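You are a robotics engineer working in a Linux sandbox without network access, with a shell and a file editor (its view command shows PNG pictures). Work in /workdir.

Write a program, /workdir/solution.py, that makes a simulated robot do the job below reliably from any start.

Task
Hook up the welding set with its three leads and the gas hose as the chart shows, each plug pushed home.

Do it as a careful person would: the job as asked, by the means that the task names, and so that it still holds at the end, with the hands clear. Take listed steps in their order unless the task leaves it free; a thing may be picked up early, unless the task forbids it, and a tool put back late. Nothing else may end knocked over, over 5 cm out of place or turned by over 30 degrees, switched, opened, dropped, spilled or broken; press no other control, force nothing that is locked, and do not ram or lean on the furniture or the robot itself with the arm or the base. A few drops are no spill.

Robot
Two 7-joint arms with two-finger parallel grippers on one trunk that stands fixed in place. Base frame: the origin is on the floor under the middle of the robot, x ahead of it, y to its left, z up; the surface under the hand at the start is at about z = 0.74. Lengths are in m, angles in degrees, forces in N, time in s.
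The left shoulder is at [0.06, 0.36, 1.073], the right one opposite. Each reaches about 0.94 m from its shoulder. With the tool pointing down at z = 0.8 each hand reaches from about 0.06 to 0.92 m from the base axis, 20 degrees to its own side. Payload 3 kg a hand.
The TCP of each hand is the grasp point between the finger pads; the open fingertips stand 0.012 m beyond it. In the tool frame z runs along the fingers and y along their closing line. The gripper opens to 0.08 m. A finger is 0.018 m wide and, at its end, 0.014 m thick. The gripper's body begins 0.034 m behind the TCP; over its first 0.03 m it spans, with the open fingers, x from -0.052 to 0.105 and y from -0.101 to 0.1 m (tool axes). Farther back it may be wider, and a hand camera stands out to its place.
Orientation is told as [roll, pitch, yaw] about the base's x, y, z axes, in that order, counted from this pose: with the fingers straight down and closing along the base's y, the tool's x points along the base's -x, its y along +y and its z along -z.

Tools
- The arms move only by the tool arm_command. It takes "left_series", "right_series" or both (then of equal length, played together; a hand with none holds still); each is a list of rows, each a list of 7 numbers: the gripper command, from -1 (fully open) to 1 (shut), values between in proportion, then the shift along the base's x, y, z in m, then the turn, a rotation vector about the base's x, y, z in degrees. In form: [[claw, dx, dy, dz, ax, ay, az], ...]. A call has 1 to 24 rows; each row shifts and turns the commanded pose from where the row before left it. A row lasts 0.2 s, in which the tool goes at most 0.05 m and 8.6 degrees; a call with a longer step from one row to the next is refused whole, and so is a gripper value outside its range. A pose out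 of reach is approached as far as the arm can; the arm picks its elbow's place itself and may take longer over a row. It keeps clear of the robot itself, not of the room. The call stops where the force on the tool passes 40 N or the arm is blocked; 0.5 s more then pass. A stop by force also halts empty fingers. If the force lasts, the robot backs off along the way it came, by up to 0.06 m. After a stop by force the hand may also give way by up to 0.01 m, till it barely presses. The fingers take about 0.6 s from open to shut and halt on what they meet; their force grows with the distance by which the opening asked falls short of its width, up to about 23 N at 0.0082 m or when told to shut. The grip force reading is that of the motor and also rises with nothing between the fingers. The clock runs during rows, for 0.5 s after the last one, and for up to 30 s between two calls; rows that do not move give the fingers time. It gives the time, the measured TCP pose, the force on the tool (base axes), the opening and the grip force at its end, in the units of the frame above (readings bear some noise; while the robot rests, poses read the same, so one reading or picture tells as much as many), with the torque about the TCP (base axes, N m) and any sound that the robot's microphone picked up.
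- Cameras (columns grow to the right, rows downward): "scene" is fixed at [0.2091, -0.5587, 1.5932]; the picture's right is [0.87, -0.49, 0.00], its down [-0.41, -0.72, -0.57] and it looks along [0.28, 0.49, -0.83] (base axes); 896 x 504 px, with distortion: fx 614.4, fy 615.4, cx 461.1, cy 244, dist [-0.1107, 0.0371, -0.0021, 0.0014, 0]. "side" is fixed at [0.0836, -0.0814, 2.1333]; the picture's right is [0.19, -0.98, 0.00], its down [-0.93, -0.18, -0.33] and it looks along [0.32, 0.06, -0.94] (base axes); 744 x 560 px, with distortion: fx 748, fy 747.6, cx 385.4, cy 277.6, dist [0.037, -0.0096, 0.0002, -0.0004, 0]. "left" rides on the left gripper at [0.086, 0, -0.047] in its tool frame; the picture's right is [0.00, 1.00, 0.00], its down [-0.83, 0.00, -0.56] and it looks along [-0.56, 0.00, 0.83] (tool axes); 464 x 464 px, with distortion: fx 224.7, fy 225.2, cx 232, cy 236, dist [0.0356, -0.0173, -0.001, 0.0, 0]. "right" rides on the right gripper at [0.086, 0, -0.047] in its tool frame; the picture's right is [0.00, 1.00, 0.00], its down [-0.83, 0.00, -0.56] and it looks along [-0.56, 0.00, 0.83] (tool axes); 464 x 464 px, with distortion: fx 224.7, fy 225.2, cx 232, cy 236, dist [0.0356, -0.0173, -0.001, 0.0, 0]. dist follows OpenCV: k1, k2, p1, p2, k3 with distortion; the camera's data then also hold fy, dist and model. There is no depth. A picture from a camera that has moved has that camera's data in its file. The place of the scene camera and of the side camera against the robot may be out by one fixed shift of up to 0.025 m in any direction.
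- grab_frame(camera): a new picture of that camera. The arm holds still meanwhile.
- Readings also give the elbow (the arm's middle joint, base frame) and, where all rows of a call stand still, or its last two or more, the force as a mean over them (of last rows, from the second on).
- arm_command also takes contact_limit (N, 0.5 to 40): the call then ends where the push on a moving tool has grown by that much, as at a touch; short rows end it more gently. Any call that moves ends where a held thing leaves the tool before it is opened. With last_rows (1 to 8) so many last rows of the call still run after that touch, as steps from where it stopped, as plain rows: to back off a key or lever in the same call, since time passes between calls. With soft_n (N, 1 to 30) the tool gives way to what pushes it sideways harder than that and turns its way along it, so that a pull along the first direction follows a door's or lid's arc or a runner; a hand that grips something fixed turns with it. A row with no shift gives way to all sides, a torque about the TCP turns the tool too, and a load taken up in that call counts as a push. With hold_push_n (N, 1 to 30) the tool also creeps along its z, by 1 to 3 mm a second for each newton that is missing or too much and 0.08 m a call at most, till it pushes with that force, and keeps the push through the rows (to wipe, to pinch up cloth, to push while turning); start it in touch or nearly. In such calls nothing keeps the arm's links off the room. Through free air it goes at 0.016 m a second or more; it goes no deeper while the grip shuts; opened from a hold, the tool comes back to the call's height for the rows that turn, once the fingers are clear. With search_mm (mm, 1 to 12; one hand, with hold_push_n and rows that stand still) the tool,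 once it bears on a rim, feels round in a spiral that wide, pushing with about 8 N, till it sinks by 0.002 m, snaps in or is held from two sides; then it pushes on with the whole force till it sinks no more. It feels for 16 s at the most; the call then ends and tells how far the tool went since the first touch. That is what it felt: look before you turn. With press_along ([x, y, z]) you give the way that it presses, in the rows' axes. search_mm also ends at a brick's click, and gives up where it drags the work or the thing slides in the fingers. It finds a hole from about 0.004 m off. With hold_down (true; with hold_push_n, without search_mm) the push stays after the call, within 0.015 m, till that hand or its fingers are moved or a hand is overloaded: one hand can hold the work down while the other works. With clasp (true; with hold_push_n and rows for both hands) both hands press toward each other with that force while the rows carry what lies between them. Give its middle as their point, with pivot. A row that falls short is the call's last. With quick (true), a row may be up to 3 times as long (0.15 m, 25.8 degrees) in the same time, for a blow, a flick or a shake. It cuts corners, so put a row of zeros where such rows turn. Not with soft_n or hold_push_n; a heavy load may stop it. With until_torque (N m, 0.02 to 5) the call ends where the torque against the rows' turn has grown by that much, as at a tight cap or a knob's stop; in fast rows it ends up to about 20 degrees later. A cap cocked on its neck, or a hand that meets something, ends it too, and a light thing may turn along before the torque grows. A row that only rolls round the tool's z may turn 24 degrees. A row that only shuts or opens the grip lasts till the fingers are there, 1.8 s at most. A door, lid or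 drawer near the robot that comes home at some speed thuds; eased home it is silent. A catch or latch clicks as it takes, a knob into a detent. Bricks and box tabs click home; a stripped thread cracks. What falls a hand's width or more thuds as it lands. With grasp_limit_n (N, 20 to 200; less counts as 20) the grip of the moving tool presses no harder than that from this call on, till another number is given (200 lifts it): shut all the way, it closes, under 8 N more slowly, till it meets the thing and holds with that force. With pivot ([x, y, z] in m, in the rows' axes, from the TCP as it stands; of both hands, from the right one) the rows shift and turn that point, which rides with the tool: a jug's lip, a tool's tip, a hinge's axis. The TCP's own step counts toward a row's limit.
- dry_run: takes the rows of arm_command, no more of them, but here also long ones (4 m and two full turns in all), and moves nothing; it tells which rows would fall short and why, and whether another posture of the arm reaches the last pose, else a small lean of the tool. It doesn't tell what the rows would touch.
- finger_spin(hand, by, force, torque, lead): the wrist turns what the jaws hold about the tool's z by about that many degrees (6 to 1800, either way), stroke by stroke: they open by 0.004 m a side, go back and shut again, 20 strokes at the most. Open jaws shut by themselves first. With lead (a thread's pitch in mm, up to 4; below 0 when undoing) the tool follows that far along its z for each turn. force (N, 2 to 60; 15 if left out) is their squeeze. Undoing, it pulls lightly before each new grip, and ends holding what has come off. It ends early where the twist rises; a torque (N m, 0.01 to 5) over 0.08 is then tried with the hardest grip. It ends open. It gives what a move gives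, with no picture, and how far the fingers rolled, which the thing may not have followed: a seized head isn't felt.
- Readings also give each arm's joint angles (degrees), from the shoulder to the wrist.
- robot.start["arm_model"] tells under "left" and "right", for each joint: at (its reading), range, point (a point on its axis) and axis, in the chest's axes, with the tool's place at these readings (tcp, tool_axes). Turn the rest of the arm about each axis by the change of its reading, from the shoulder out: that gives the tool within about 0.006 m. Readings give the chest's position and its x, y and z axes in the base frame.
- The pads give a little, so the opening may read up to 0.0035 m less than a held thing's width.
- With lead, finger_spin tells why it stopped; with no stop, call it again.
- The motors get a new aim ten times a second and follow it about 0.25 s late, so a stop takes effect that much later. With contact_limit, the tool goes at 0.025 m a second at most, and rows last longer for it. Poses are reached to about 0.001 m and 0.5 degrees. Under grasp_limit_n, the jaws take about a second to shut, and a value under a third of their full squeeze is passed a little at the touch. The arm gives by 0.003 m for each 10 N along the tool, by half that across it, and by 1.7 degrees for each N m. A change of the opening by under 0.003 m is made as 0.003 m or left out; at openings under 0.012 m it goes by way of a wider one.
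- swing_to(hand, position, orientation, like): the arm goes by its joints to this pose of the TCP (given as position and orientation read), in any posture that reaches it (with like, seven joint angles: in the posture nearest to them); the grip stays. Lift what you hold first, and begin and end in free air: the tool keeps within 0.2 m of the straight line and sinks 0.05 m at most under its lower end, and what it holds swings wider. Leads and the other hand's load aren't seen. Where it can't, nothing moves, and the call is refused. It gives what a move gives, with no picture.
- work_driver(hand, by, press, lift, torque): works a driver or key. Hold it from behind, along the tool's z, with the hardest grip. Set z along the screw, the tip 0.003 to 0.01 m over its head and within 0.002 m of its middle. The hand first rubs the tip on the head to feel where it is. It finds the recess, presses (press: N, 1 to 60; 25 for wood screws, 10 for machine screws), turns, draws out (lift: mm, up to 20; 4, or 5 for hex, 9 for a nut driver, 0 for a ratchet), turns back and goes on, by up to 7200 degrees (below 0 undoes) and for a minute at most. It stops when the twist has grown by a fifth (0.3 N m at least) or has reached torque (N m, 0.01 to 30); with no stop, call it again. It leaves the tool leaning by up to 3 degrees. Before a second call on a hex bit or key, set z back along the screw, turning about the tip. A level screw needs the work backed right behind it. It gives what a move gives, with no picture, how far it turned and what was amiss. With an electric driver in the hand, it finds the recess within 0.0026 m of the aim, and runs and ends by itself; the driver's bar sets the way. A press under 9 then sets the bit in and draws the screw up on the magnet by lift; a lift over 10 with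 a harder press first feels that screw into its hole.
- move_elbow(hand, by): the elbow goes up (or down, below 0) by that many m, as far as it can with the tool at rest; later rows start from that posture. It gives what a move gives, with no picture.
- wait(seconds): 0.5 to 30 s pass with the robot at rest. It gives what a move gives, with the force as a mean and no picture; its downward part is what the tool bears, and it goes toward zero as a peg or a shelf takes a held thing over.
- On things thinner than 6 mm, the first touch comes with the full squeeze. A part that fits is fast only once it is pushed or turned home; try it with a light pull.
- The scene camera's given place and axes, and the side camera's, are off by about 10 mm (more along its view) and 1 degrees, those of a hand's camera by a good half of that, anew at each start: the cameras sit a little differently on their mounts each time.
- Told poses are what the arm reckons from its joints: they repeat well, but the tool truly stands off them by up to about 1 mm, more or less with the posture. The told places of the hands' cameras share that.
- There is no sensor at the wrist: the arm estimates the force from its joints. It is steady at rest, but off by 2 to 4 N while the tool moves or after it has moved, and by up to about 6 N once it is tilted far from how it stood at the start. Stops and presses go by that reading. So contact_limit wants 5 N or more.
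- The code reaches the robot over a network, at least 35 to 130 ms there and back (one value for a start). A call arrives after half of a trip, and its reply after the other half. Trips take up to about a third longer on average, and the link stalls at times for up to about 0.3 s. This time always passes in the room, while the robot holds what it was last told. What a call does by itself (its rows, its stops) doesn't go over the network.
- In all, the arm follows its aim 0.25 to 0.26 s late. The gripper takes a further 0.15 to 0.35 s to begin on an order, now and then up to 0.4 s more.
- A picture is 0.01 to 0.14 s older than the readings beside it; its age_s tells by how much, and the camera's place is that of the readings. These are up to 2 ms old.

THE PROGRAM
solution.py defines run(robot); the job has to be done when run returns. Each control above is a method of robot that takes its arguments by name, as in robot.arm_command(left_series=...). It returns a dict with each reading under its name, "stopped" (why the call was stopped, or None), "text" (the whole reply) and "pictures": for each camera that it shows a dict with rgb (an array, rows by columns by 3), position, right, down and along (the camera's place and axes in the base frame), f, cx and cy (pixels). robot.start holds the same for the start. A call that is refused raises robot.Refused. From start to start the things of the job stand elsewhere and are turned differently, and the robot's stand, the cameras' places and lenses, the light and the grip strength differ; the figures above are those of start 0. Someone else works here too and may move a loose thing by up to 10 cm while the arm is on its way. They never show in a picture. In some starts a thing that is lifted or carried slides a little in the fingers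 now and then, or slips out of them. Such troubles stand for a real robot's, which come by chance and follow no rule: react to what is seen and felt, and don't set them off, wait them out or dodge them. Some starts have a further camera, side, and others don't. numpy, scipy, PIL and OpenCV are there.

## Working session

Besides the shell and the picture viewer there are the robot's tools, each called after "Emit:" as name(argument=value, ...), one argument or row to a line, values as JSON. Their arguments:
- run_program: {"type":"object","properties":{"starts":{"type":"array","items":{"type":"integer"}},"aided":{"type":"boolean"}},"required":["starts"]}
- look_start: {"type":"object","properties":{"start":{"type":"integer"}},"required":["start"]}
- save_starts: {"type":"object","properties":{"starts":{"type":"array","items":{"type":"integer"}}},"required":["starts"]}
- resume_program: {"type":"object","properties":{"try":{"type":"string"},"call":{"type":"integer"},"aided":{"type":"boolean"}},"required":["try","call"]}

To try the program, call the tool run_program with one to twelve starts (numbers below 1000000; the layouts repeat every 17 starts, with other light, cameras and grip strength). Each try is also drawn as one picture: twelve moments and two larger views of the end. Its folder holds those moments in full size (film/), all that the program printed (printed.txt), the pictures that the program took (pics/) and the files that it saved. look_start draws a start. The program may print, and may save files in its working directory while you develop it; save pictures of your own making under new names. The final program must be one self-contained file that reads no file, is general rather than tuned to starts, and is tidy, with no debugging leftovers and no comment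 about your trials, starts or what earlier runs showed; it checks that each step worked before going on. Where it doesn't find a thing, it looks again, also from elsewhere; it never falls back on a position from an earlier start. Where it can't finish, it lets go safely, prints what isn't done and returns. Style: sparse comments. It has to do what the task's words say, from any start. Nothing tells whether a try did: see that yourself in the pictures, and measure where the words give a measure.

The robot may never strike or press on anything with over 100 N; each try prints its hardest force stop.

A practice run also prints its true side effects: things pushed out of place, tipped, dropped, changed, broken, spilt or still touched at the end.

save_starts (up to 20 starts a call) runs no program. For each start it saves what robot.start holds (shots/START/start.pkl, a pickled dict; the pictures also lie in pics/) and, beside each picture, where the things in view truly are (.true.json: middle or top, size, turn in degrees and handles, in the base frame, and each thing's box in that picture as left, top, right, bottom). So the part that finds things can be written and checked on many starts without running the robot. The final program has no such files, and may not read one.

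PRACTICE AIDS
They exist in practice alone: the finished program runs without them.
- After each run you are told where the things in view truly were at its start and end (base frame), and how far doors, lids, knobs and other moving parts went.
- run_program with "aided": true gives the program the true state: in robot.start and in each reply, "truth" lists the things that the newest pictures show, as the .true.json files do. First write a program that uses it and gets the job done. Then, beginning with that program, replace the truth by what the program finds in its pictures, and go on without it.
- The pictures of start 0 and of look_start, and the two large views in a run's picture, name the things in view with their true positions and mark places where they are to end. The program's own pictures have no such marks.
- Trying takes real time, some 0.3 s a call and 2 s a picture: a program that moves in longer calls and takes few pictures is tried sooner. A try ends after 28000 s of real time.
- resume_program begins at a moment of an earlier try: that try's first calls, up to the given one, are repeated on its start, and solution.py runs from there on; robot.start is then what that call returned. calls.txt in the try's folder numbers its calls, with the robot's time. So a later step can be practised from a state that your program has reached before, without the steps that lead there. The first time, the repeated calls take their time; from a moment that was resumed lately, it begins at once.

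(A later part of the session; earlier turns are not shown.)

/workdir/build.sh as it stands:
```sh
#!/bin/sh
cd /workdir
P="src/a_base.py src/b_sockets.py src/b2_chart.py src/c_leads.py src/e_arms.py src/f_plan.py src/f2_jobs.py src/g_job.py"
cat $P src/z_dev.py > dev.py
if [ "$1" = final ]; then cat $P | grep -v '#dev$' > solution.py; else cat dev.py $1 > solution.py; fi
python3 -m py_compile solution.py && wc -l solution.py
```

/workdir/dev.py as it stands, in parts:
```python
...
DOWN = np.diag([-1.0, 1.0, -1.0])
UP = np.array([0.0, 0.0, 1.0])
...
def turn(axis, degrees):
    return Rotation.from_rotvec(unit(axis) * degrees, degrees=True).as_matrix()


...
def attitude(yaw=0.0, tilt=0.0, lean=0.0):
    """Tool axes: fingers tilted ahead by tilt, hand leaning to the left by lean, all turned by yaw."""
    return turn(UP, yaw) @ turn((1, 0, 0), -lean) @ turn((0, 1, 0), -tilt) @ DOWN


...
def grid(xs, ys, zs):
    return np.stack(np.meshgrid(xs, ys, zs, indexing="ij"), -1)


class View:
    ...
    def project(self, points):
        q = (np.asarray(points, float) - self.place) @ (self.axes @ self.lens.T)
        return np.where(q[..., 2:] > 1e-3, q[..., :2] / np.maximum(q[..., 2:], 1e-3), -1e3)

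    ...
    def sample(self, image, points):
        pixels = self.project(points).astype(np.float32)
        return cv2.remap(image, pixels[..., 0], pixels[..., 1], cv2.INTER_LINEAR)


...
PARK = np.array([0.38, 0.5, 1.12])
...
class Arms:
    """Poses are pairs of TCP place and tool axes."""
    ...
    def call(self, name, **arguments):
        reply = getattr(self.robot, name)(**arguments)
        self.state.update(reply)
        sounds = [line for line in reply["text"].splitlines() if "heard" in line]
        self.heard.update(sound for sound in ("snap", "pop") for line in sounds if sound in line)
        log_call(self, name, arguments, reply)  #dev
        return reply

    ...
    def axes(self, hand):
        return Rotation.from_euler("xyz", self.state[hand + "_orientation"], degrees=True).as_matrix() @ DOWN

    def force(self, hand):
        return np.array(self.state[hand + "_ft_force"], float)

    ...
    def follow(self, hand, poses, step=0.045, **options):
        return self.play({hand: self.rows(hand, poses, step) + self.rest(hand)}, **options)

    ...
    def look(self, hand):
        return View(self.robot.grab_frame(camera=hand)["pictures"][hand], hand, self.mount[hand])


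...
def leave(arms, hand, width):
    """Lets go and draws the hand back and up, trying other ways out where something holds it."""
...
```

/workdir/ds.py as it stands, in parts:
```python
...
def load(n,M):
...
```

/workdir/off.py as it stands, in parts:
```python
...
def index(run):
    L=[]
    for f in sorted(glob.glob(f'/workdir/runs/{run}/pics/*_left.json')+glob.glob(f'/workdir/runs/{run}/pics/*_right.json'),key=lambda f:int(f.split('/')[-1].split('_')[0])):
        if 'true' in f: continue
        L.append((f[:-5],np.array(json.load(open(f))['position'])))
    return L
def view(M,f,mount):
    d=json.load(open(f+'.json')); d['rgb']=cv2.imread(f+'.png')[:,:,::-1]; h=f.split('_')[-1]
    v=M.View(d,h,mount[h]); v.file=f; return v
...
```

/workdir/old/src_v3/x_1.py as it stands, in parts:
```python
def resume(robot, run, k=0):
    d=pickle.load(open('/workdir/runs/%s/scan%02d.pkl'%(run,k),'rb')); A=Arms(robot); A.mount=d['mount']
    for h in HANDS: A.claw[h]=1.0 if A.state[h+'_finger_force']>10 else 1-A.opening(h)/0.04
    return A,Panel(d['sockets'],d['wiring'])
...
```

```bash
cd /workdir && ls runs | tail -25 && ls runs/032* && cat runs/032*/log.txt | cut -c1-260 | head -80
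```

```text
029_start20
029_start21
029_start22
029_start28
029_start29
029_start33
030_start35
030_start36
030_start37
030_start39
030_start43
030_start44
030_start48
030_start50
031_start101
031_start38
031_start41
031_start42
031_start45
031_start46
031_start53
031_start54
031_start67
031_start84
032_start67
calls.txt
film
film.png
hull00.png
hull01.png
hull02.png
hull03.png
log.txt
pics
printed.txt
scan00.jpg
scan00.pkl
scan01.jpg
scan01.pkl
scan02.jpg
scan02.pkl
scan03.jpg
scan03.pkl
solution.py
SCAN 0 t 1122.8 plugged [0, 1, 2, 3, 5, 6, 7]
   loose yellow [ 0.6613 -0.1398  0.7509] y27 p-41.9 q0.61
   opt TUG yellow [ 0.6613 -0.1398  0.7509] y27 p-41.9 q0.61->4 cost 1.42 tilt 0 at [ 0.607 -0.164  0.807] by [-0.042  0.074 -0.04 ] to yellow [ 0.6238 -0.0966  0.7509] y-3 p0.0 q0.00
   dry right []
   dry right []
JOB right TUG yellow [ 0.6613 -0.1398  0.7509] y27 p-41.9 q0.61->4 cost 1.42 tilt 0 at [ 0.607 -0.164  0.807] by [-0.042  0.074 -0.04 ] to yellow [ 0.6238 -0.0966  0.7509] y-3 p0.0 q0.00
     t1129.9 r [ 0.6066 -0.1647  0.8721] [0.0, 0.1, 11.7] F [-2.0, -0.8, 0.9] o 0.0224 0.0  
     t1132.3 r [ 0.6069 -0.1641  0.8327] [0.0, 0.0, 11.6] F [-1.6, 0.7, 0.8] o 0.0224 0.0  
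     t1134.3 r [ 0.6073 -0.1649  0.8075] [-0.2, -0.2, 11.4] F [-0.3, 0.6, 2.0] o 0.0224 0.1  
     t1136.1 r [ 0.6073 -0.1648  0.8076] [-0.2, -0.2, 11.4] F [-0.6, 1.5, 2.1] o 0.005 35.0  
     t1142.7 r [ 0.5643 -0.0922  0.8024] [-0.1, 0.1, -18.6] F [-2.1, -0.3, 1.4] o 0.005 34.9  
     t1144.9 r [ 0.5644 -0.0917  0.7673] [-0.1, 0.1, -18.6] F [0.1, -2.4, 3.5] o 0.005 35.0  
     t1146.5 r [ 0.5645 -0.0917  0.7669] [-0.1, 0.1, -18.6] F [-1.0, -1.7, 1.8] o 0.022 0.1  
     t1150.9 r [ 0.5642 -0.092   0.8562] [-0.1, 0.1, -18.6] F [-0.4, -0.9, -1.2] o 0.022 0.1  
RESULT 4 False
     t1156.0 r [ 0.5133 -0.1825  0.9697] [1.1, -0.8, -13.5] F [-1.2, -0.6, 0.9] o 0.075 0.1 stopped in row 5 (right hand): the force on the tool passed its limit at 50 N (the readings are 
SCAN 1 t 1173.7 plugged [0, 1, 2, 3, 5, 6, 7]
   loose yellow [ 0.6032 -0.0807  0.7509] y47 p-29.5 q0.72
   opt yellow [ 0.6032 -0.0807  0.7509] y47 p-29.5 q0.72->4 cost -0.13 tilt 28 b37 twist -10 w 0.045 rise 0.003
   dry right []
   dry right []
JOB right yellow [ 0.6032 -0.0807  0.7509] y47 p-29.5 q0.72->4 cost -0.13 tilt 28 b37 twist -10 w 0.045 rise 0.003
     t1179.3 r [ 0.5858 -0.1012  0.8412] [0.1, 1.7, 37.1] F [-1.2, -0.4, 1.2] o 0.045 0.1  
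  close 0.59
     t1181.9 r [ 0.5841 -0.1019  0.8   ] [0.1, 1.7, 37.1] F [-1.2, 0.0, 1.4] o 0.045 0.0  
     t1183.7 r [ 0.5842 -0.1024  0.7749] [-0.2, 1.0, 37.1] F [-2.3, -1.7, 2.3] o 0.045 0.1  
     t1185.5 r [ 0.5841 -0.1025  0.7748] [-0.2, 1.0, 37.1] F [-2.3, -1.8, 2.5] o 0.0184 35.2  
     t1190.7 r [ 0.6199 -0.1086  0.7984] [-0.2, -27.9, 0.4] F [-2.0, 1.1, 0.5] o 0.0184 34.6  
     t1191.8 r [ 0.6239 -0.1068  0.7975] [0.2, -28.0, -0.3] F [-2.2, 0.0, 0.1] o 0.0184 35.0  
     t1209.5 r [ 0.6353 -0.1054  0.8017] [-1.5, -27.5, -0.2] F [-7.4, -6.2, -1.6] o 0.0184 35.2  ['the right tool went since the first touch: [0.0063, 0.0016, 0.004]']
  found yellow right [-2.6  1.8  3.8]
     t1210.7 r [ 0.6353 -0.1058  0.8017] [-1.4, -27.7, 0.2] F [-7.1, -0.2, -0.9] o 0.0184 35.2  
     t1212.1 r [ 0.6353 -0.1058  0.8017] [-1.4, -27.7, 0.3] F [-10.9, -1.6, 0.3] o 0.0184 34.3  
     t1213.5 r [ 0.6354 -0.1058  0.8018] [-1.6, -27.4, 0.2] F [-22.0, -4.9, 2.7] o 0.0184 34.8  
     t1214.7 r [ 0.6355 -0.1062  0.8016] [-1.4, -27.7, 0.2] F [-4.4, -0.5, -1.4] o 0.0184 35.5  
  from behind
     t1216.9 r [ 0.6355 -0.1062  0.8016] [-1.4, -27.7, 0.2] F [1.0, -1.2, 2.3] o 0.0336 0.0  
     t1218.9 r [ 0.6094 -0.1072  0.7982] [0.2, -28.5, 0.0] F [-0.1, -0.7, 2.7] o 0.0336 0.1  
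     t1219.9 r [ 0.6066 -0.1076  0.7962] [0.0, -27.8, 0.1] F [-0.4, -0.8, 2.0] o 0.0336 0.1  
     t1221.7 r [ 0.6066 -0.1077  0.7962] [0.0, -27.8, 0.1] F [-0.5, -0.9, 2.3] o 0.0088 0.0  
     t1223.1 r [ 0.614  -0.1073  0.7962] [0.0, -27.8, 0.0] F [-1.6, 0.3, 2.9] o 0.0088 0.0  
     t1224.6 r [ 0.6162 -0.107   0.7961] [0.0, -27.8, 0.1] F [-1.5, 0.4, 3.0] o 0.009 0.1  
     t1226.0 r [ 0.6171 -0.1066  0.7954] [0.0, -27.7, 0.2] F [-6.0, 2.0, 2.4] o 0.0092 1.0  
     t1228.3 r [ 0.6212 -0.1073  0.796 ] [0.1, -27.9, -0.2] F [-2.9, 2.4, 2.1] o 0.0158 0.6  
     t1229.6 r [ 0.6186 -0.1074  0.7945] [-0.3, -27.4, 0.2] F [-1.7, 2.3, 1.6] o 0.0126 0.0 stopped in row 2 (right hand): the held thing left the tool; the commanded pose is now the meas 
     t1231.4 r [ 0.6179 -0.1072  0.7941] [-0.3, -27.3, 0.2] F [-2.1, 2.6, 1.3] o 0.0328 0.0  
     t1235.8 r [ 0.5907 -0.1064  0.8772] [-0.3, -27.4, 0.2] F [-1.4, 0.1, 1.6] o 0.0328 0.1  
RESULT 4 False
SCAN 2 t 1259.9 plugged [0, 1, 2, 3, 4, 5, 6, 7]
   opt SEAT 4 tilt 28 cost -1.00
   dry left []
   dry left []
JOB left SEAT 4 tilt 28 cost -1.00
     t1265.9 l [ 0.5757 -0.1065  0.8538] [0.4, -28.0, -0.1] F [1.9, 0.0, 2.4] o 0.027 0.0  
     t1268.3 l [ 0.5954 -0.1069  0.818 ] [-0.3, -28.1, 0.2] F [1.2, -0.5, 2.2] o 0.027 0.1  
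     t1270.2 l [ 0.6069 -0.1068  0.797 ] [0.0, -27.6, 0.0] F [0.0, 0.0, 0.7] o 0.027 0.1  
     t1272.0 l [ 0.6068 -0.107   0.7969] [0.0, -27.6, 0.1] F [0.0, -0.7, 0.7] o 0.008 0.2  
     t1273.4 l [ 0.6142 -0.1075  0.7964] [-0.3, -28.1, 0.2] F [-0.8, -0.5, 0.6] o 0.008 0.2  
     t1274.8 l [ 0.6159 -0.1074  0.7966] [-0.3, -28.1, 0.2] F [-0.6, -0.5, 0.3] o 0.008 0.5  
     t1276.2 l [ 0.6179 -0.1077  0.7961] [0.2, -28.2, -0.1] F [-2.7, -0.1, 0.4] o 0.008 0.7  
     t1277.6 l [ 0.6186 -0.1084  0.7952] [0.3, -28.1, -0.2] F [-5.2, 0.4, -0.1] o 0.0084 1.8  
     t1279.0 l [ 0.6189 -0.1088  0.795 ] [0.3, -28.0, -0.2] F [-10.6, 2.5, 1.0] o 0.0084 2.0  
     t1280.4 l [ 0.619  -0.109   0.7948] [0.3, -27.9, -0.2] F [-13.3, 2.8, 1.1] o 0.0084 2.0  
     t1281.8 l [ 0.6193 -0.1097  0.7947] [0.1, -27.8, -0.2] F [-18.9, 3.6, 0.7] o 0.0086 1.6  
     t1283.2 l [ 0.6204 -0.1103  0.7938] [0.1, -27.7, -0.2] F [-21.6, 4.2, 0.3] o 0.0086 2.0  
     t1284.6 l [ 0.6213 -0.1104  0.7934] [0.1, -27.6, -0.3] F [-25.5, 5.2, 0.2] o 0.009 3.5  ['heard: snap']
     t1286.2 l [ 0.6202 -0.1082  0.7954] [0.0, -28.2, -0.1] F [0.5, -0.7, -2.4] o 0.0084 1.3  
     t1288.1 l [ 0.6203 -0.1083  0.7966] [0.0, -28.2, -0.1] F [1.4, -0.1, 0.7] o 0.0332 0.1  
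     t1292.5 l [ 0.5919 -0.1075  0.8787] [0.1, -28.2, -0.2] F [2.6, -0.2, -0.2] o 0.0332 0.2  
RESULT 4 True
SCAN 3 t 1317.4 plugged [0, 1, 2, 3, 4, 5, 6, 7]
END [0, 1, 2, 3, 4, 5, 6, 7]
```

```bash
cd /workdir && grep -n "stopped in row 5" runs/032*/log.txt | cut -c1-900; grep -n -i "115[0-9]\.\|114[5-9]\." runs/032*/calls.txt | cut -c1-500; cat runs/032*/printed.txt | head -20; ls runs/032*/film
```

```text
16:     t1156.0 r [ 0.5133 -0.1825  0.9697] [1.1, -0.8, -13.5] F [-1.2, -0.6, 0.9] o 0.075 0.1 stopped in row 5 (right hand): the force on the tool passed its limit at 50 N (the readings are 
644:644 1146.5 s arm_command
645:645 1150.9 s arm_command
646:646 1154.6 s arm_command
647:647 1156.0 s arm_command
648:648 1158.2 s swing_to
[0, 1, 2, 3, 4, 5, 6, 7]
00_0s.png
01_39s.png
02_100s.png
03_150s.png
04_219s.png
05_307s.png
06_468s.png
07_647s.png
08_799s.png
09_952s.png
10_1170s.png
11_1317s.png
```

View /workdir/runs/032_start67/film.png

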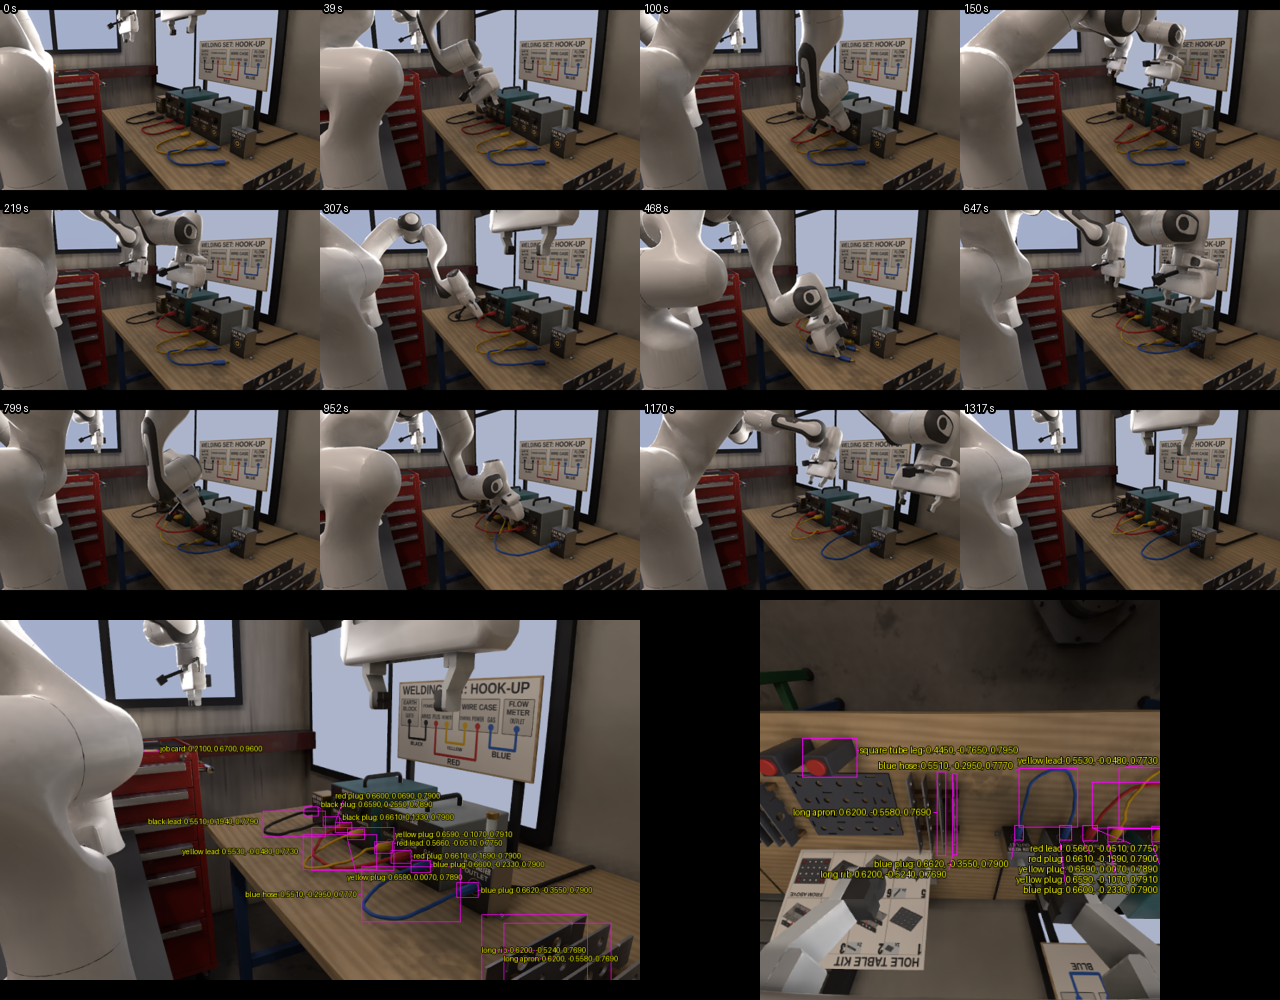

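```bash
cd /workdir && cat > /tmp/x.py <<'EOF'


def run(robot):
    arms = Arms(robot)
    print(robot.start['text'])
    rows = arms.rows('right', [(PARK * (1, -1, 1), DOWN)], 0.045)
    print(len(rows), rows[0])
    print(robot.dry_run(right_series=rows)['text'])
    for row in rows:
        r = arms.call('arm_command', right_series=[row])
        print(r['right_position'], r['right_joint angles'], r['right_elbow'], r['right_ft_force'], r['stopped'])
EOF
./build.sh /tmp/x.py
```

```text
1220 solution.py
```

Emit:
resume_program(
  try="032_start67",
  call=646,
)

```text
start 67: the program ran to its end; ended at 1165 s after 12 calls; force stops 1, the hardest at 48 N; side effects: none; picture: runs/033_start67/film.png
truly, at the start (base frame, m): black lead middle [0.516, 0.191, 0.746]; black plug middle [0.624, 0.25, 0.75], turned -87.0 degrees; black plug middle [0.63, 0.146, 0.75], turned -87.0 degrees; red lead middle [0.535, 0.02, 0.746]; red plug middle [0.647, 0.07, 0.75], turned -91.0 degrees; red plug middle [0.645, -0.034, 0.75], turned -91.0 degrees; yellow lead middle [0.509, -0.172, 0.746]; yellow plug middle [0.616, -0.114, 0.75], turned -88.0 degrees; yellow plug middle [0.62, -0.221, 0.751], turned -87.0 degrees; blue hose middle [0.51, -0.271, 0.747]; blue plug middle [0.634, -0.279, 0.748], turned -118.0 degrees; blue plug middle [0.583, -0.37, 0.748], turned -118.0 degrees
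truly, at the end (base frame, m): black lead middle [0.551, 0.194, 0.779]; black plug middle [0.659, 0.255, 0.789], turned -90.0 degrees; black plug middle [0.661, 0.133, 0.79], turned -91.0 degrees; red lead middle [0.564, -0.051, 0.782]; red plug middle [0.66, 0.069, 0.79], turned -88.0 degrees; red plug middle [0.661, -0.169, 0.79], turned -92.0 degrees; yellow lead middle [0.532, -0.08, 0.763]; yellow plug middle [0.659, 0.006, 0.79], turned -88.0 degrees; yellow plug middle [0.585, -0.151, 0.753], turned -57.0 degrees; blue hose middle [0.551, -0.295, 0.777]; blue plug middle [0.66, -0.233, 0.79], turned -90.0 degrees; blue plug middle [0.662, -0.355, 0.79], turned -90.0 degrees; job card middle [0.21, 0.67, 0.96], turned 0.0 degrees; long rib middle [0.62, -0.524, 0.769], turned 0.0 degrees; long apron middle [0.62, -0.558, 0.769], turned 0.0 degrees; long rib middle [0.62, -0.592, 0.769], turned 0.0 degrees
time_s: 1154.6
left_position: [0.3794, 0.5001, 1.1198]
left_orientation: [0.0, 0.3, -0.1]
left_ft_force: [1.3, 0.2, 1.0]
left_ft_torque: [-0.02, 0.16, 0.03]
left_opening: 0.08
left_finger_force: 0.0
left_joint angles: [-25.0, -37.8, 1.1, 146.6, 0.6, 71.5, -24.4]
left_elbow: [-0.056, 0.3039, 1.3729]
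right_position: [0.5542, -0.0916, 0.9271]
right_orientation: [0.0, 0.0, -18.7]
right_ft_force: [-0.6, -0.6, 0.1]
right_ft_torque: [0.17, -0.18, -0.11]
right_opening: 0.08
right_finger_force: 0.0
right_joint angles: [-5.9, 16.4, 35.0, 123.7, -13.5, 43.6, 56.5]
right_elbow: [0.218, -0.329, 1.357]
right joints allow a turn about the tool's z of: [70.0, -290.0]
chest position: [0.0001, -0.0002, 1.073]
chest axes: [[1.0, 0.0, 0.0], [0.0, 1.0, 0.0], [0.0, 0.0, 1.0]]
11 [-1.0, -0.015836363636363638, -0.037127272727272724, 0.01753636363636364, 0.0, 0.0, 1.7]
every row is in reach
[0.539, -0.1282, 0.9444] [-10.4, 8.8, 36.3, 129.9, -7.4, 42.9, 48.0] [0.181, -0.3321, 1.3751] [-0.9, 1.8, -1.1] None
[0.524, -0.1644, 0.9608] [-13.3, 1.3, 36.1, 135.2, -0.7, 43.3, 38.5] [0.143, -0.3301, 1.3871] [1.6, 5.8, -4.5] None
[0.5155, -0.1794, 0.9679] [-13.7, -2.7, 35.1, 138.4, 3.6, 42.2, 32.5] [0.1221, -0.326, 1.392] [-1.0, -0.8, 1.6] stopped in row 1 (right hand): the force on the tool passed its limit at 48 N (the readings are from after the stop); the commanded pose is now the measured one
[0.4999, -0.2155, 0.9853] [-14.1, -9.7, 32.1, 142.2, 8.6, 44.9, 23.8] [0.0859, -0.3211, 1.396] [-0.4, 0.1, 1.9] None
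[0.4839, -0.2528, 1.0027] [-14.0, -16.1, 27.8, 145.5, 11.7, 48.2, 15.5] [0.0521, -0.3178, 1.397] [-0.5, -1.0, 0.4] None
[0.4679, -0.29, 1.0204] [-14.2, -21.9, 23.3, 148.2, 12.5, 51.5, 8.4] [0.0219, -0.3171, 1.394] [-1.2, 0.0, 1.9] None
[0.452, -0.3278, 1.0379] [-15.0, -26.8, 18.7, 150.0, 12.0, 55.1, 2.2] [-0.0041, -0.3161, 1.3901] [-1.5, -0.8, 0.8] None
[0.4363, -0.3641, 1.0555] [-16.1, -31.0, 14.2, 150.8, 10.2, 58.9, -3.8] [-0.0251, -0.3152, 1.385] [-2.3, 1.4, 0.7] None
[0.4211, -0.4013, 1.073] [-17.7, -34.0, 9.8, 150.8, 7.8, 62.5, -9.6] [-0.0398, -0.313, 1.3799] [-1.9, -1.7, 1.3] None
[0.406, -0.4387, 1.0901] [-20.7, -36.3, 6.5, 149.9, 5.9, 65.9, -15.9] [-0.0499, -0.3091, 1.376] [-1.9, -2.0, 0.8] None
[0.3892, -0.4757, 1.1082] [-22.5, -37.8, 2.0, 148.5, 3.1, 69.1, -21.9] [-0.0568, -0.308, 1.3731] [-1.8, -0.9, 0.4] None
```

```bash
cd /workdir && cat > /tmp/x.py <<'EOF'


def run(robot):
    arms = Arms(robot)
    for cam in ('scene', 'right'):
        robot.grab_frame(camera=cam)
    arms.follow('left', [(np.array([0.45, 0.2, 1.0]), attitude(-80, 45))])
    robot.grab_frame(camera='left')
    rows = arms.rows('right', [(PARK * (1, -1, 1), DOWN)], 0.045)
    for row in rows[:2]:
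        r = arms.call('arm_command', right_series=[row])
    for cam in ('scene', 'right', 'left'):
        robot.grab_frame(camera=cam)
EOF
./build.sh /tmp/x.py
```

```text
1222 solution.py
```

Emit:
resume_program(
  try="032_start67",
  call=646,
)

```text
start 67: the program ran to its end; ended at 1160 s after 9 calls; force stops 0; side effects: ws yellow lead is still touched; picture: runs/034_start67/film.png
truly, at the start (base frame, m): black lead middle [0.516, 0.191, 0.746]; black plug middle [0.624, 0.25, 0.75], turned -87.0 degrees; black plug middle [0.63, 0.146, 0.75], turned -87.0 degrees; red lead middle [0.535, 0.02, 0.746]; red plug middle [0.647, 0.07, 0.75], turned -91.0 degrees; red plug middle [0.645, -0.034, 0.75], turned -91.0 degrees; yellow lead middle [0.509, -0.172, 0.746]; yellow plug middle [0.616, -0.114, 0.75], turned -88.0 degrees; yellow plug middle [0.62, -0.221, 0.751], turned -87.0 degrees; blue hose middle [0.51, -0.271, 0.747]; blue plug middle [0.634, -0.279, 0.748], turned -118.0 degrees; blue plug middle [0.583, -0.37, 0.748], turned -118.0 degrees
truly, at the end (base frame, m): black lead middle [0.551, 0.194, 0.779]; black plug middle [0.659, 0.255, 0.789], turned -90.0 degrees; black plug middle [0.661, 0.133, 0.79], turned -91.0 degrees; red lead middle [0.58, -0.054, 0.82]; red plug middle [0.66, 0.069, 0.79], turned -88.0 degrees; red plug middle [0.661, -0.169, 0.79], turned -92.0 degrees; yellow lead middle [0.548, -0.106, 0.885]; yellow plug middle [0.659, 0.006, 0.791], turned -87.0 degrees; yellow plug middle [0.547, -0.198, 0.923], turned -77.0 degrees; blue hose middle [0.551, -0.295, 0.777]; blue plug middle [0.66, -0.233, 0.79], turned -90.0 degrees; blue plug middle [0.662, -0.355, 0.79], turned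 -90.0 degrees; long rib middle [0.62, -0.524, 0.769], turned 0.0 degrees; long apron middle [0.62, -0.558, 0.769], turned 0.0 degrees
```

```bash
cd /workdir && ls runs/034*/pics | tail -14; cat mont.py | head -30
```

```text
706_scene.json
706_scene.png
707_right.json
707_right.png
709_left.json
709_left.png
712_scene.json
712_scene.png
713_right.json
713_right.png
714_left.json
714_left.png
import sys,cv2,numpy as np
def mont(files,out,cols=3,scale=1.0,rot=True):
    ims=[]
    for f in files:
        im=cv2.imread(f) if isinstance(f,str) else f.copy()
        if rot: im=cv2.rotate(im,cv2.ROTATE_180)
        if scale!=1: im=cv2.resize(im,None,fx=scale,fy=scale,interpolation=cv2.INTER_CUBIC)
        if isinstance(f,str): cv2.putText(im,f.split('/')[-1][:-4],(5,18),0,.55,(0,255,255),1)
        ims.append(im)
    h=max(i.shape[0] for i in ims); w=max(i.shape[1] for i in ims)
    ims=[cv2.copyMakeBorder(i,0,h-i.shape[0],0,w-i.shape[1],0) for i in ims]
    while len(ims)%cols: ims.append(np.zeros_like(ims[0]))
    cv2.imwrite(out,np.vstack([np.hstack(ims[i:i+cols]) for i in range(0,len(ims),cols)]))
if __name__=='__main__':
    mont(sys.argv[4:],sys.argv[1],int(sys.argv[2]),float(sys.argv[3]))
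```

```bash
cd /workdir && python3 - <<'EOF'
import cv2,numpy as np,glob
d=glob.glob('runs/034*/pics')[0]
a=cv2.imread(d+'/706_scene.png'); b=cv2.imread(d+'/712_scene.png')
c=[cv2.rotate(cv2.imread(d+'/%s.png'%n),cv2.ROTATE_180) for n in ('707_right','709_left','714_left')]
top=np.hstack([cv2.resize(x[60:400,200:700],(696,473),interpolation=cv2.INTER_CUBIC) for x in (a,b)])
cv2.imwrite('v/a.png',np.vstack([top,np.hstack(c)]))
EOF
```

```text
(no output)
```

View /workdir/v/a.png

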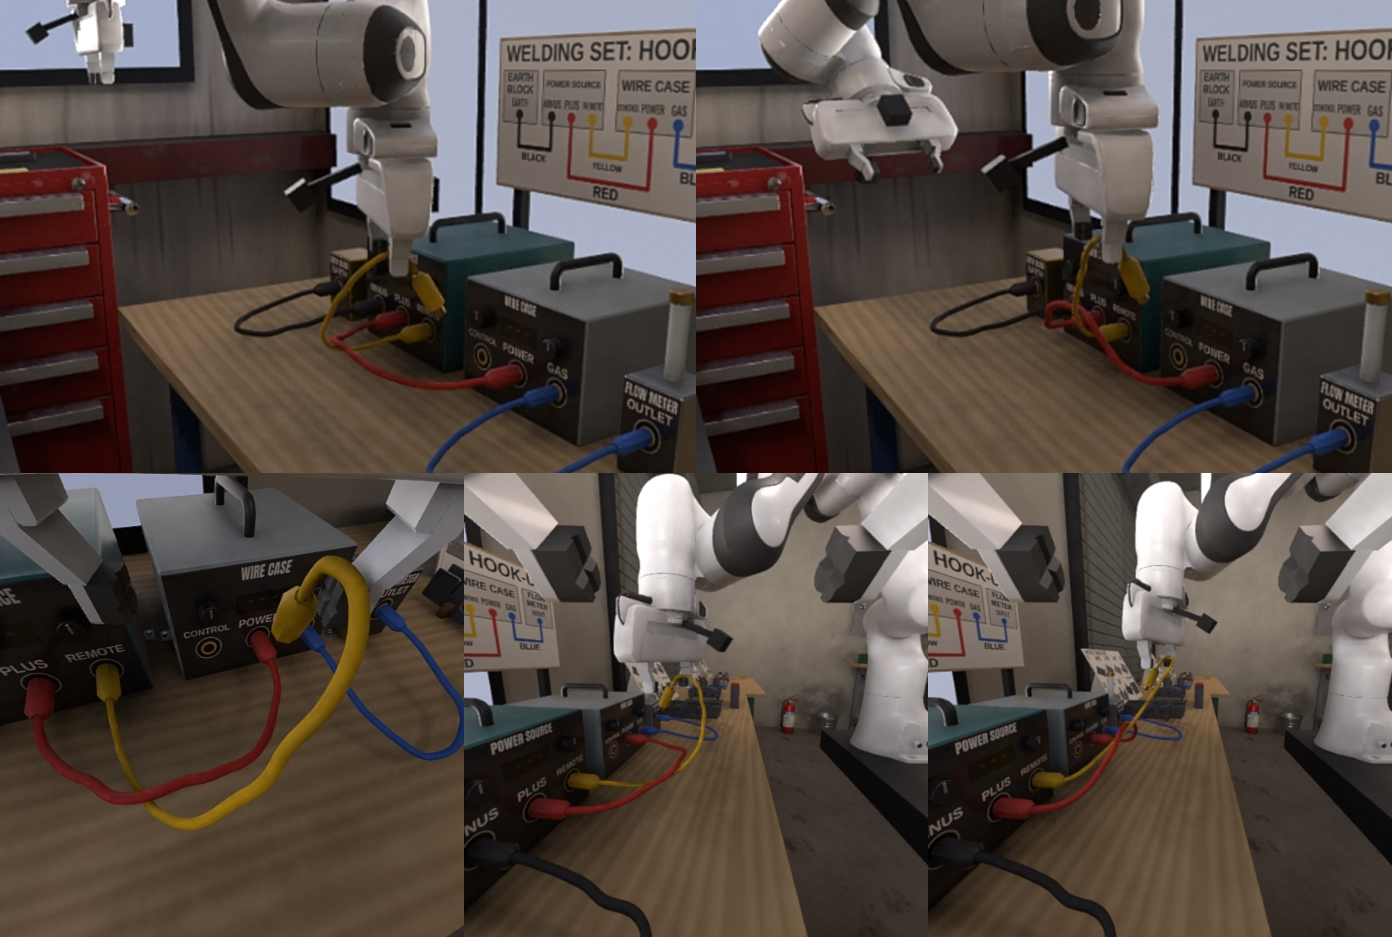

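```bash
cd /workdir
cat off.py | head -40; cat src/x_1.py; cat runs/034*/pics/707_right.json
```

```text
import os; os.environ['run_offline']='1'
import glob,json,pickle,numpy as np,cv2
def index(run):
    L=[]
    for f in sorted(glob.glob(f'/workdir/runs/{run}/pics/*_left.json')+glob.glob(f'/workdir/runs/{run}/pics/*_right.json'),key=lambda f:int(f.split('/')[-1].split('_')[0])):
        if 'true' in f: continue
        L.append((f[:-5],np.array(json.load(open(f))['position'])))
    return L
def view(M,f,mount):
    d=json.load(open(f+'.json')); d['rgb']=cv2.imread(f+'.png')[:,:,::-1]; h=f.split('_')[-1]
    v=M.View(d,h,mount[h]); v.file=f; return v
def scan(M,run,k):
    """views of scan k, the panel, and the pictures after it up to next scan"""
    d=pickle.load(open(f'/workdir/runs/{run}/scan{k:02d}.pkl','rb')); P=M.Panel(d['sockets'],d['wiring']); L=index(run); n=len(d['places'])
    i=[i for i in range(len(L)-n+1) if all(np.allclose(L[i+j][1],d['places'][j][1],atol=2e-5) for j in range(n))][0]
    V=[M.paint(view(M,f,d['mount']),P) for f,_ in L[i:i+n]]
    return V,P,[M.paint(view(M,f,d['mount']),P) for f,_ in L[i+n:i+n+1]]

def resume(robot, run, k=0):
    d=pickle.load(open('/workdir/runs/%s/scan%02d.pkl'%(run,k),'rb')); A=Arms(robot); A.mount=d['mount']
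    for h in HANDS: A.claw[h]=1.0 if A.state[h+'_finger_force']>10 else 1-A.opening(h)/0.04
    return A,Panel(d['sockets'],d['wiring'])
def truth(robot,name):
    T={}
    for c in ('side','scene'):
        try:
            for t in robot.grab_frame(camera=c)['truth']:
                if t['name']==name+' plug': T[tuple(t['centre'])]=(t['centre'],t['yaw'],t['tilt'])
        except robot.Refused: pass
    return list(T.values())
{"position": [0.4721, -0.0653, 0.975], "right": [0.3202, 0.9473, 0.0019], "down": [0.7841, -0.2662, 0.5607], "along": [0.5316, -0.178, -0.828], "f": 224.7, "cx": 232.0, "cy": 236.0, "fy": 225.2, "dist": [0.0356, -0.0173, -0.001, 0.0, 0], "model": "radial", "age_s": 0.119}
```

```bash
cd /workdir && ./build.sh && cat > t_hook.py <<'EOF'
import os; os.environ['run_offline']='1'
import dev as M, off, glob, pickle, numpy as np, cv2
d=pickle.load(open('runs/032_start67/scan00.pkl','rb'))
v=off.view(M,glob.glob('runs/034*/pics/707_right.png')[0][:-4],d['mount'])
from scipy.spatial.transform import Rotation as R
place=np.array([0.5542,-0.0916,0.9271]); axes=R.from_euler('xyz',[0,0,-18.7],degrees=True).as_matrix()@M.DOWN
im=cv2.resize(v.rgb[:,:,::-1],None,fx=3,fy=3,interpolation=cv2.INTER_CUBIC)
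for s in (-1,1):
    G=M.grid([0.009],s*np.arange(0.04,0.0701,0.005),np.arange(-0.03,0.0121,0.006)).reshape(-1,3)
    for g,p in zip(G,v.project(place+G@axes.T)):
        cv2.circle(im,tuple((p*3+1).astype(int)),3,(0,0,255) if abs(g[2])<1e-4 else (0,255,0),-1)
im=cv2.rotate(im,cv2.ROTATE_180)[:700]
cv2.imwrite('v/a.png',np.clip(im.astype(float)*1.6,0,255).astype(np.uint8))
EOF
python3 t_hook.py
```

```text
1209 solution.py
```

View /workdir/v/a.png

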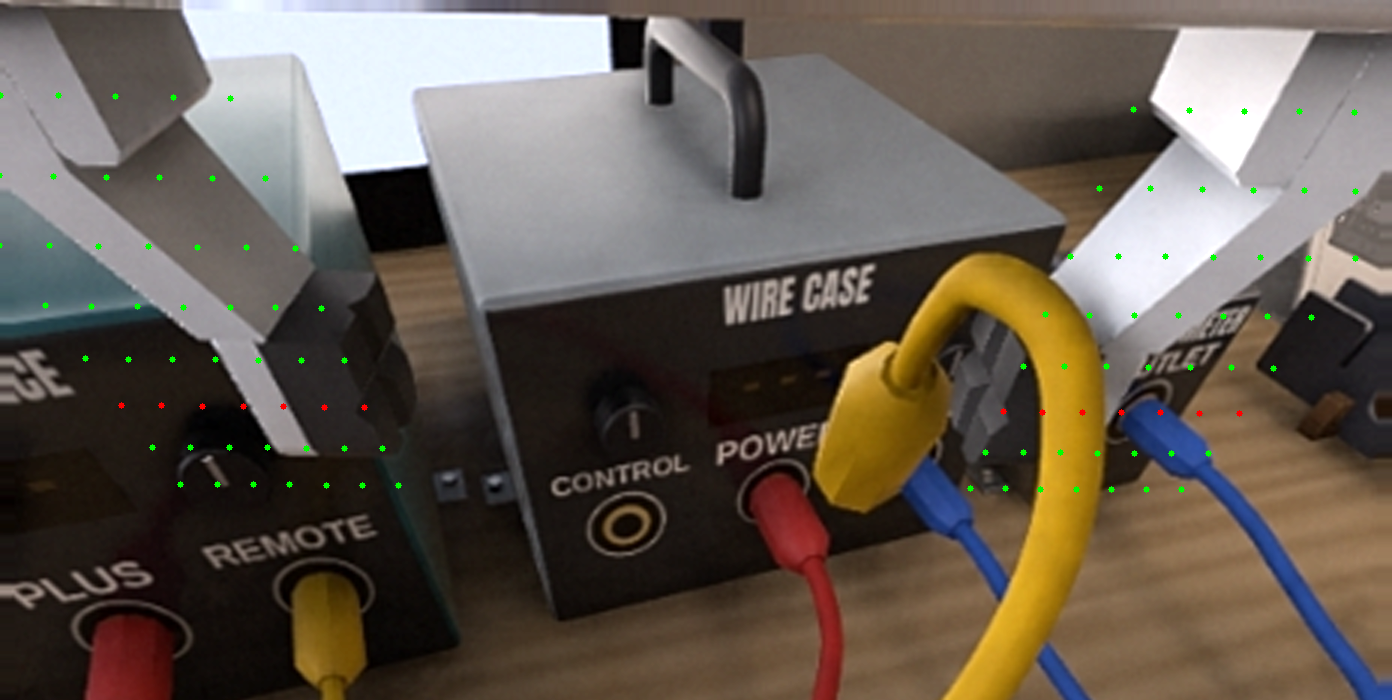

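```bash
cd /workdir && cat > t_hook.py <<'EOF'
import os; os.environ['run_offline']='1'
import dev as M, off, glob, pickle, numpy as np, cv2, json
def sat(v):
    cam=np.array([[0,1,0],[-.83,0,-.56],[-.56,0,.83]]).T; u,_,vt=np.linalg.svd(cam); cam=u@vt
    axes=v.told_axes@cam.T; place=v.told_place-axes@np.array([.086,0,-.047]); out=[]
    for s in (1,-1):
        G=M.grid([0.009],s*np.linspace(0.043,0.049,7),np.linspace(-0.018,0.002,21))[0]
        c=v.sample(v.rgb,place+G@axes.T).astype(float)
        q=np.ptp(c,axis=-1)/(c.max(-1)+15)
        out.append((np.mean(q>0.5),np.percentile(q,90)))
    return out
d=pickle.load(open('runs/032_start67/scan00.pkl','rb'))
for n in ('707_right','713_right','709_left'): print(n,sat(off.view(M,glob.glob('runs/034*/pics/%s.png'%n)[0][:-4],d['mount'])))
for run in sorted(glob.glob('runs/02[789]*')+glob.glob('runs/03[01]*')):
    r=run.split('/')[1]; L=off.index(r); worst=(0,0); 
    for f in sorted(glob.glob(run+'/scan*.pkl'))[::2]:
        d=pickle.load(open(f,'rb')); P=np.array([p for _,p in d['places']])
        for g,p in L:
            if np.abs(P-p).max(1).min()<2e-5 and np.random.rand()<.3:
                worst=max(worst,max((b,a) for a,b in sat(off.view(M,g,d['mount']))))
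    print(r,np.round(worst,2),end='; ')
EOF
python3 t_hook.py
cat src/x_1.py > /tmp/x.py; cat >> /tmp/x.py <<'EOF'

def snag(arms, hand):
    view = arms.look(hand)
    for side in (1, -1):
        pad = grid([0.009], side * np.linspace(0.043, 0.049, 7), np.linspace(-0.018, 0.002, 21))[0]
        tints = view.sample(view.rgb, arms.place(hand) + pad @ arms.axes(hand).T).astype(float)
        if np.mean(np.ptp(tints, axis=-1) > 0.5 * (tints.max(-1) + 15)) > 0.1:
            return side
    return 0

def run(robot):
    arms, panel = resume(robot, '032_start67'); hand = 'right'
    top = (arms.place(hand), arms.axes(hand))
    for lean in (0, 30, 45, 60):
        side = snag(arms, hand); print('snag', side)
        if not side: break
        axes = top[1] @ turn((1, 0, 0), -side * lean)
        low = top[0] - 0.09 * UP
        out = low + 0.03 * side * top[1][:, 1]
        print(lean, axes[:, 1] * side, arms.follow(hand, [(low, top[1]), (low, axes), (out, axes)], 0.02, contact_limit=15), arms.force(hand))
        robot.grab_frame(camera='right'); robot.grab_frame(camera='scene')
        print(arms.follow(hand, [(out + 0.09 * UP, axes), top], 0.02, contact_limit=15), arms.heard, arms.state['text'][-80:])
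    print('snag', snag(arms, hand))
EOF
./build.sh /tmp/x.py
```

```text
707_right [(np.float64(0.0), np.float64(0.09302325581395349)), (np.float64(0.4557823129251701), np.float64(0.8044836956521739))]
713_right [(np.float64(0.0), np.float64(0.10640113798008537)), (np.float64(0.12244897959183673), np.float64(0.5933333333333334))]
709_left [(np.float64(0.0), np.float64(0.10416666666666667)), (np.float64(0.0), np.float64(0.09090909090909091))]
027_start12 [0.09 0.  ]; 027_start14 [0.11 0.  ]; 027_start8 [0.14 0.  ]; 027_start9 [0.12 0.  ]; 028_start0 [0.11 0.  ]; 028_start13 [0.06 0.  ]; 028_start15 [0.11 0.  ]; 028_start16 [0.19 0.  ]; 028_start6 [0.16 0.  ]; 028_start7 [0.13 0.  ]; 029_start18 [0.14 0.  ]; 029_start19 [0.12 0.  ]; 029_start20 [0.08 0.  ]; 029_start21 [0.24 0.  ]; 029_start22 [0.16 0.  ]; 029_start28 [0.11 0.  ]; 029_start29 [0.14 0.  ]; 029_start33 [0.22 0.  ]; 030_start35 [0.21 0.  ]; 030_start36 [0.12 0.  ]; 030_start37 [0.14 0.  ]; 030_start39 [0.15 0.  ]; 030_start43 [0.13 0.  ]; 030_start44 [0.14 0.  ]; 030_start48 [0.13 0.  ]; 030_start50 [0.14 0.  ]; 031_start101 [0.14 0.  ]; 031_start38 [0.14 0.  ]; 031_start41 [0.09 0.  ]; 031_start42 [0.14 0.  ]; 031_start45 [0.15 0.  ]; 031_start46 [0.14 0.  ]; 031_start53 [0.16 0.  ]; 031_start54 [0.16 0.  ]; 031_start67 [0.11 0.  ]; 031_start84 [0.09 0.  ]; 1245 solution.py
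```

Emit:
resume_program(
  try="032_start67",
  call=646,
)

```text
start 67: the program ran to its end; ended at 1167 s after 7 calls; force stops 0; side effects: none; picture: runs/035_start67/film.png
truly, at the start (base frame, m): black lead middle [0.516, 0.191, 0.746]; black plug middle [0.624, 0.25, 0.75], turned -87.0 degrees; black plug middle [0.63, 0.146, 0.75], turned -87.0 degrees; red lead middle [0.535, 0.02, 0.746]; red plug middle [0.647, 0.07, 0.75], turned -91.0 degrees; red plug middle [0.645, -0.034, 0.75], turned -91.0 degrees; yellow lead middle [0.509, -0.172, 0.746]; yellow plug middle [0.616, -0.114, 0.75], turned -88.0 degrees; yellow plug middle [0.62, -0.221, 0.751], turned -87.0 degrees; blue hose middle [0.51, -0.271, 0.747]; blue plug middle [0.634, -0.279, 0.748], turned -118.0 degrees; blue plug middle [0.583, -0.37, 0.748], turned -118.0 degrees
truly, at the end (base frame, m): black lead middle [0.551, 0.194, 0.779]; black plug middle [0.659, 0.255, 0.789], turned -90.0 degrees; black plug middle [0.661, 0.133, 0.79], turned -91.0 degrees; red lead middle [0.565, -0.051, 0.78]; red plug middle [0.66, 0.069, 0.79], turned -88.0 degrees; red plug middle [0.661, -0.169, 0.79], turned -92.0 degrees; yellow lead middle [0.519, -0.054, 0.761]; yellow plug middle [0.659, 0.007, 0.789], turned -89.0 degrees; yellow plug middle [0.563, -0.175, 0.754], turned -115.0 degrees; blue hose middle [0.551, -0.295, 0.777]; blue plug middle [0.66, -0.233, 0.79], turned -90.0 degrees; blue plug middle [0.662, -0.355, 0.79], turned -90.0 degrees; job card middle [0.21, 0.67, 0.96], turned 0.0 degrees
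snag -1
0 [-0.3206 -0.9472 -0.    ] True [-1.4  1.   1.1]
True Counter()  -0.0002, 1.073]
chest axes: [[1.0, 0.0, 0.0], [0.0, 1.0, 0.0], [0.0, 0.0, 1.0]]
snag 0
snag 0
```

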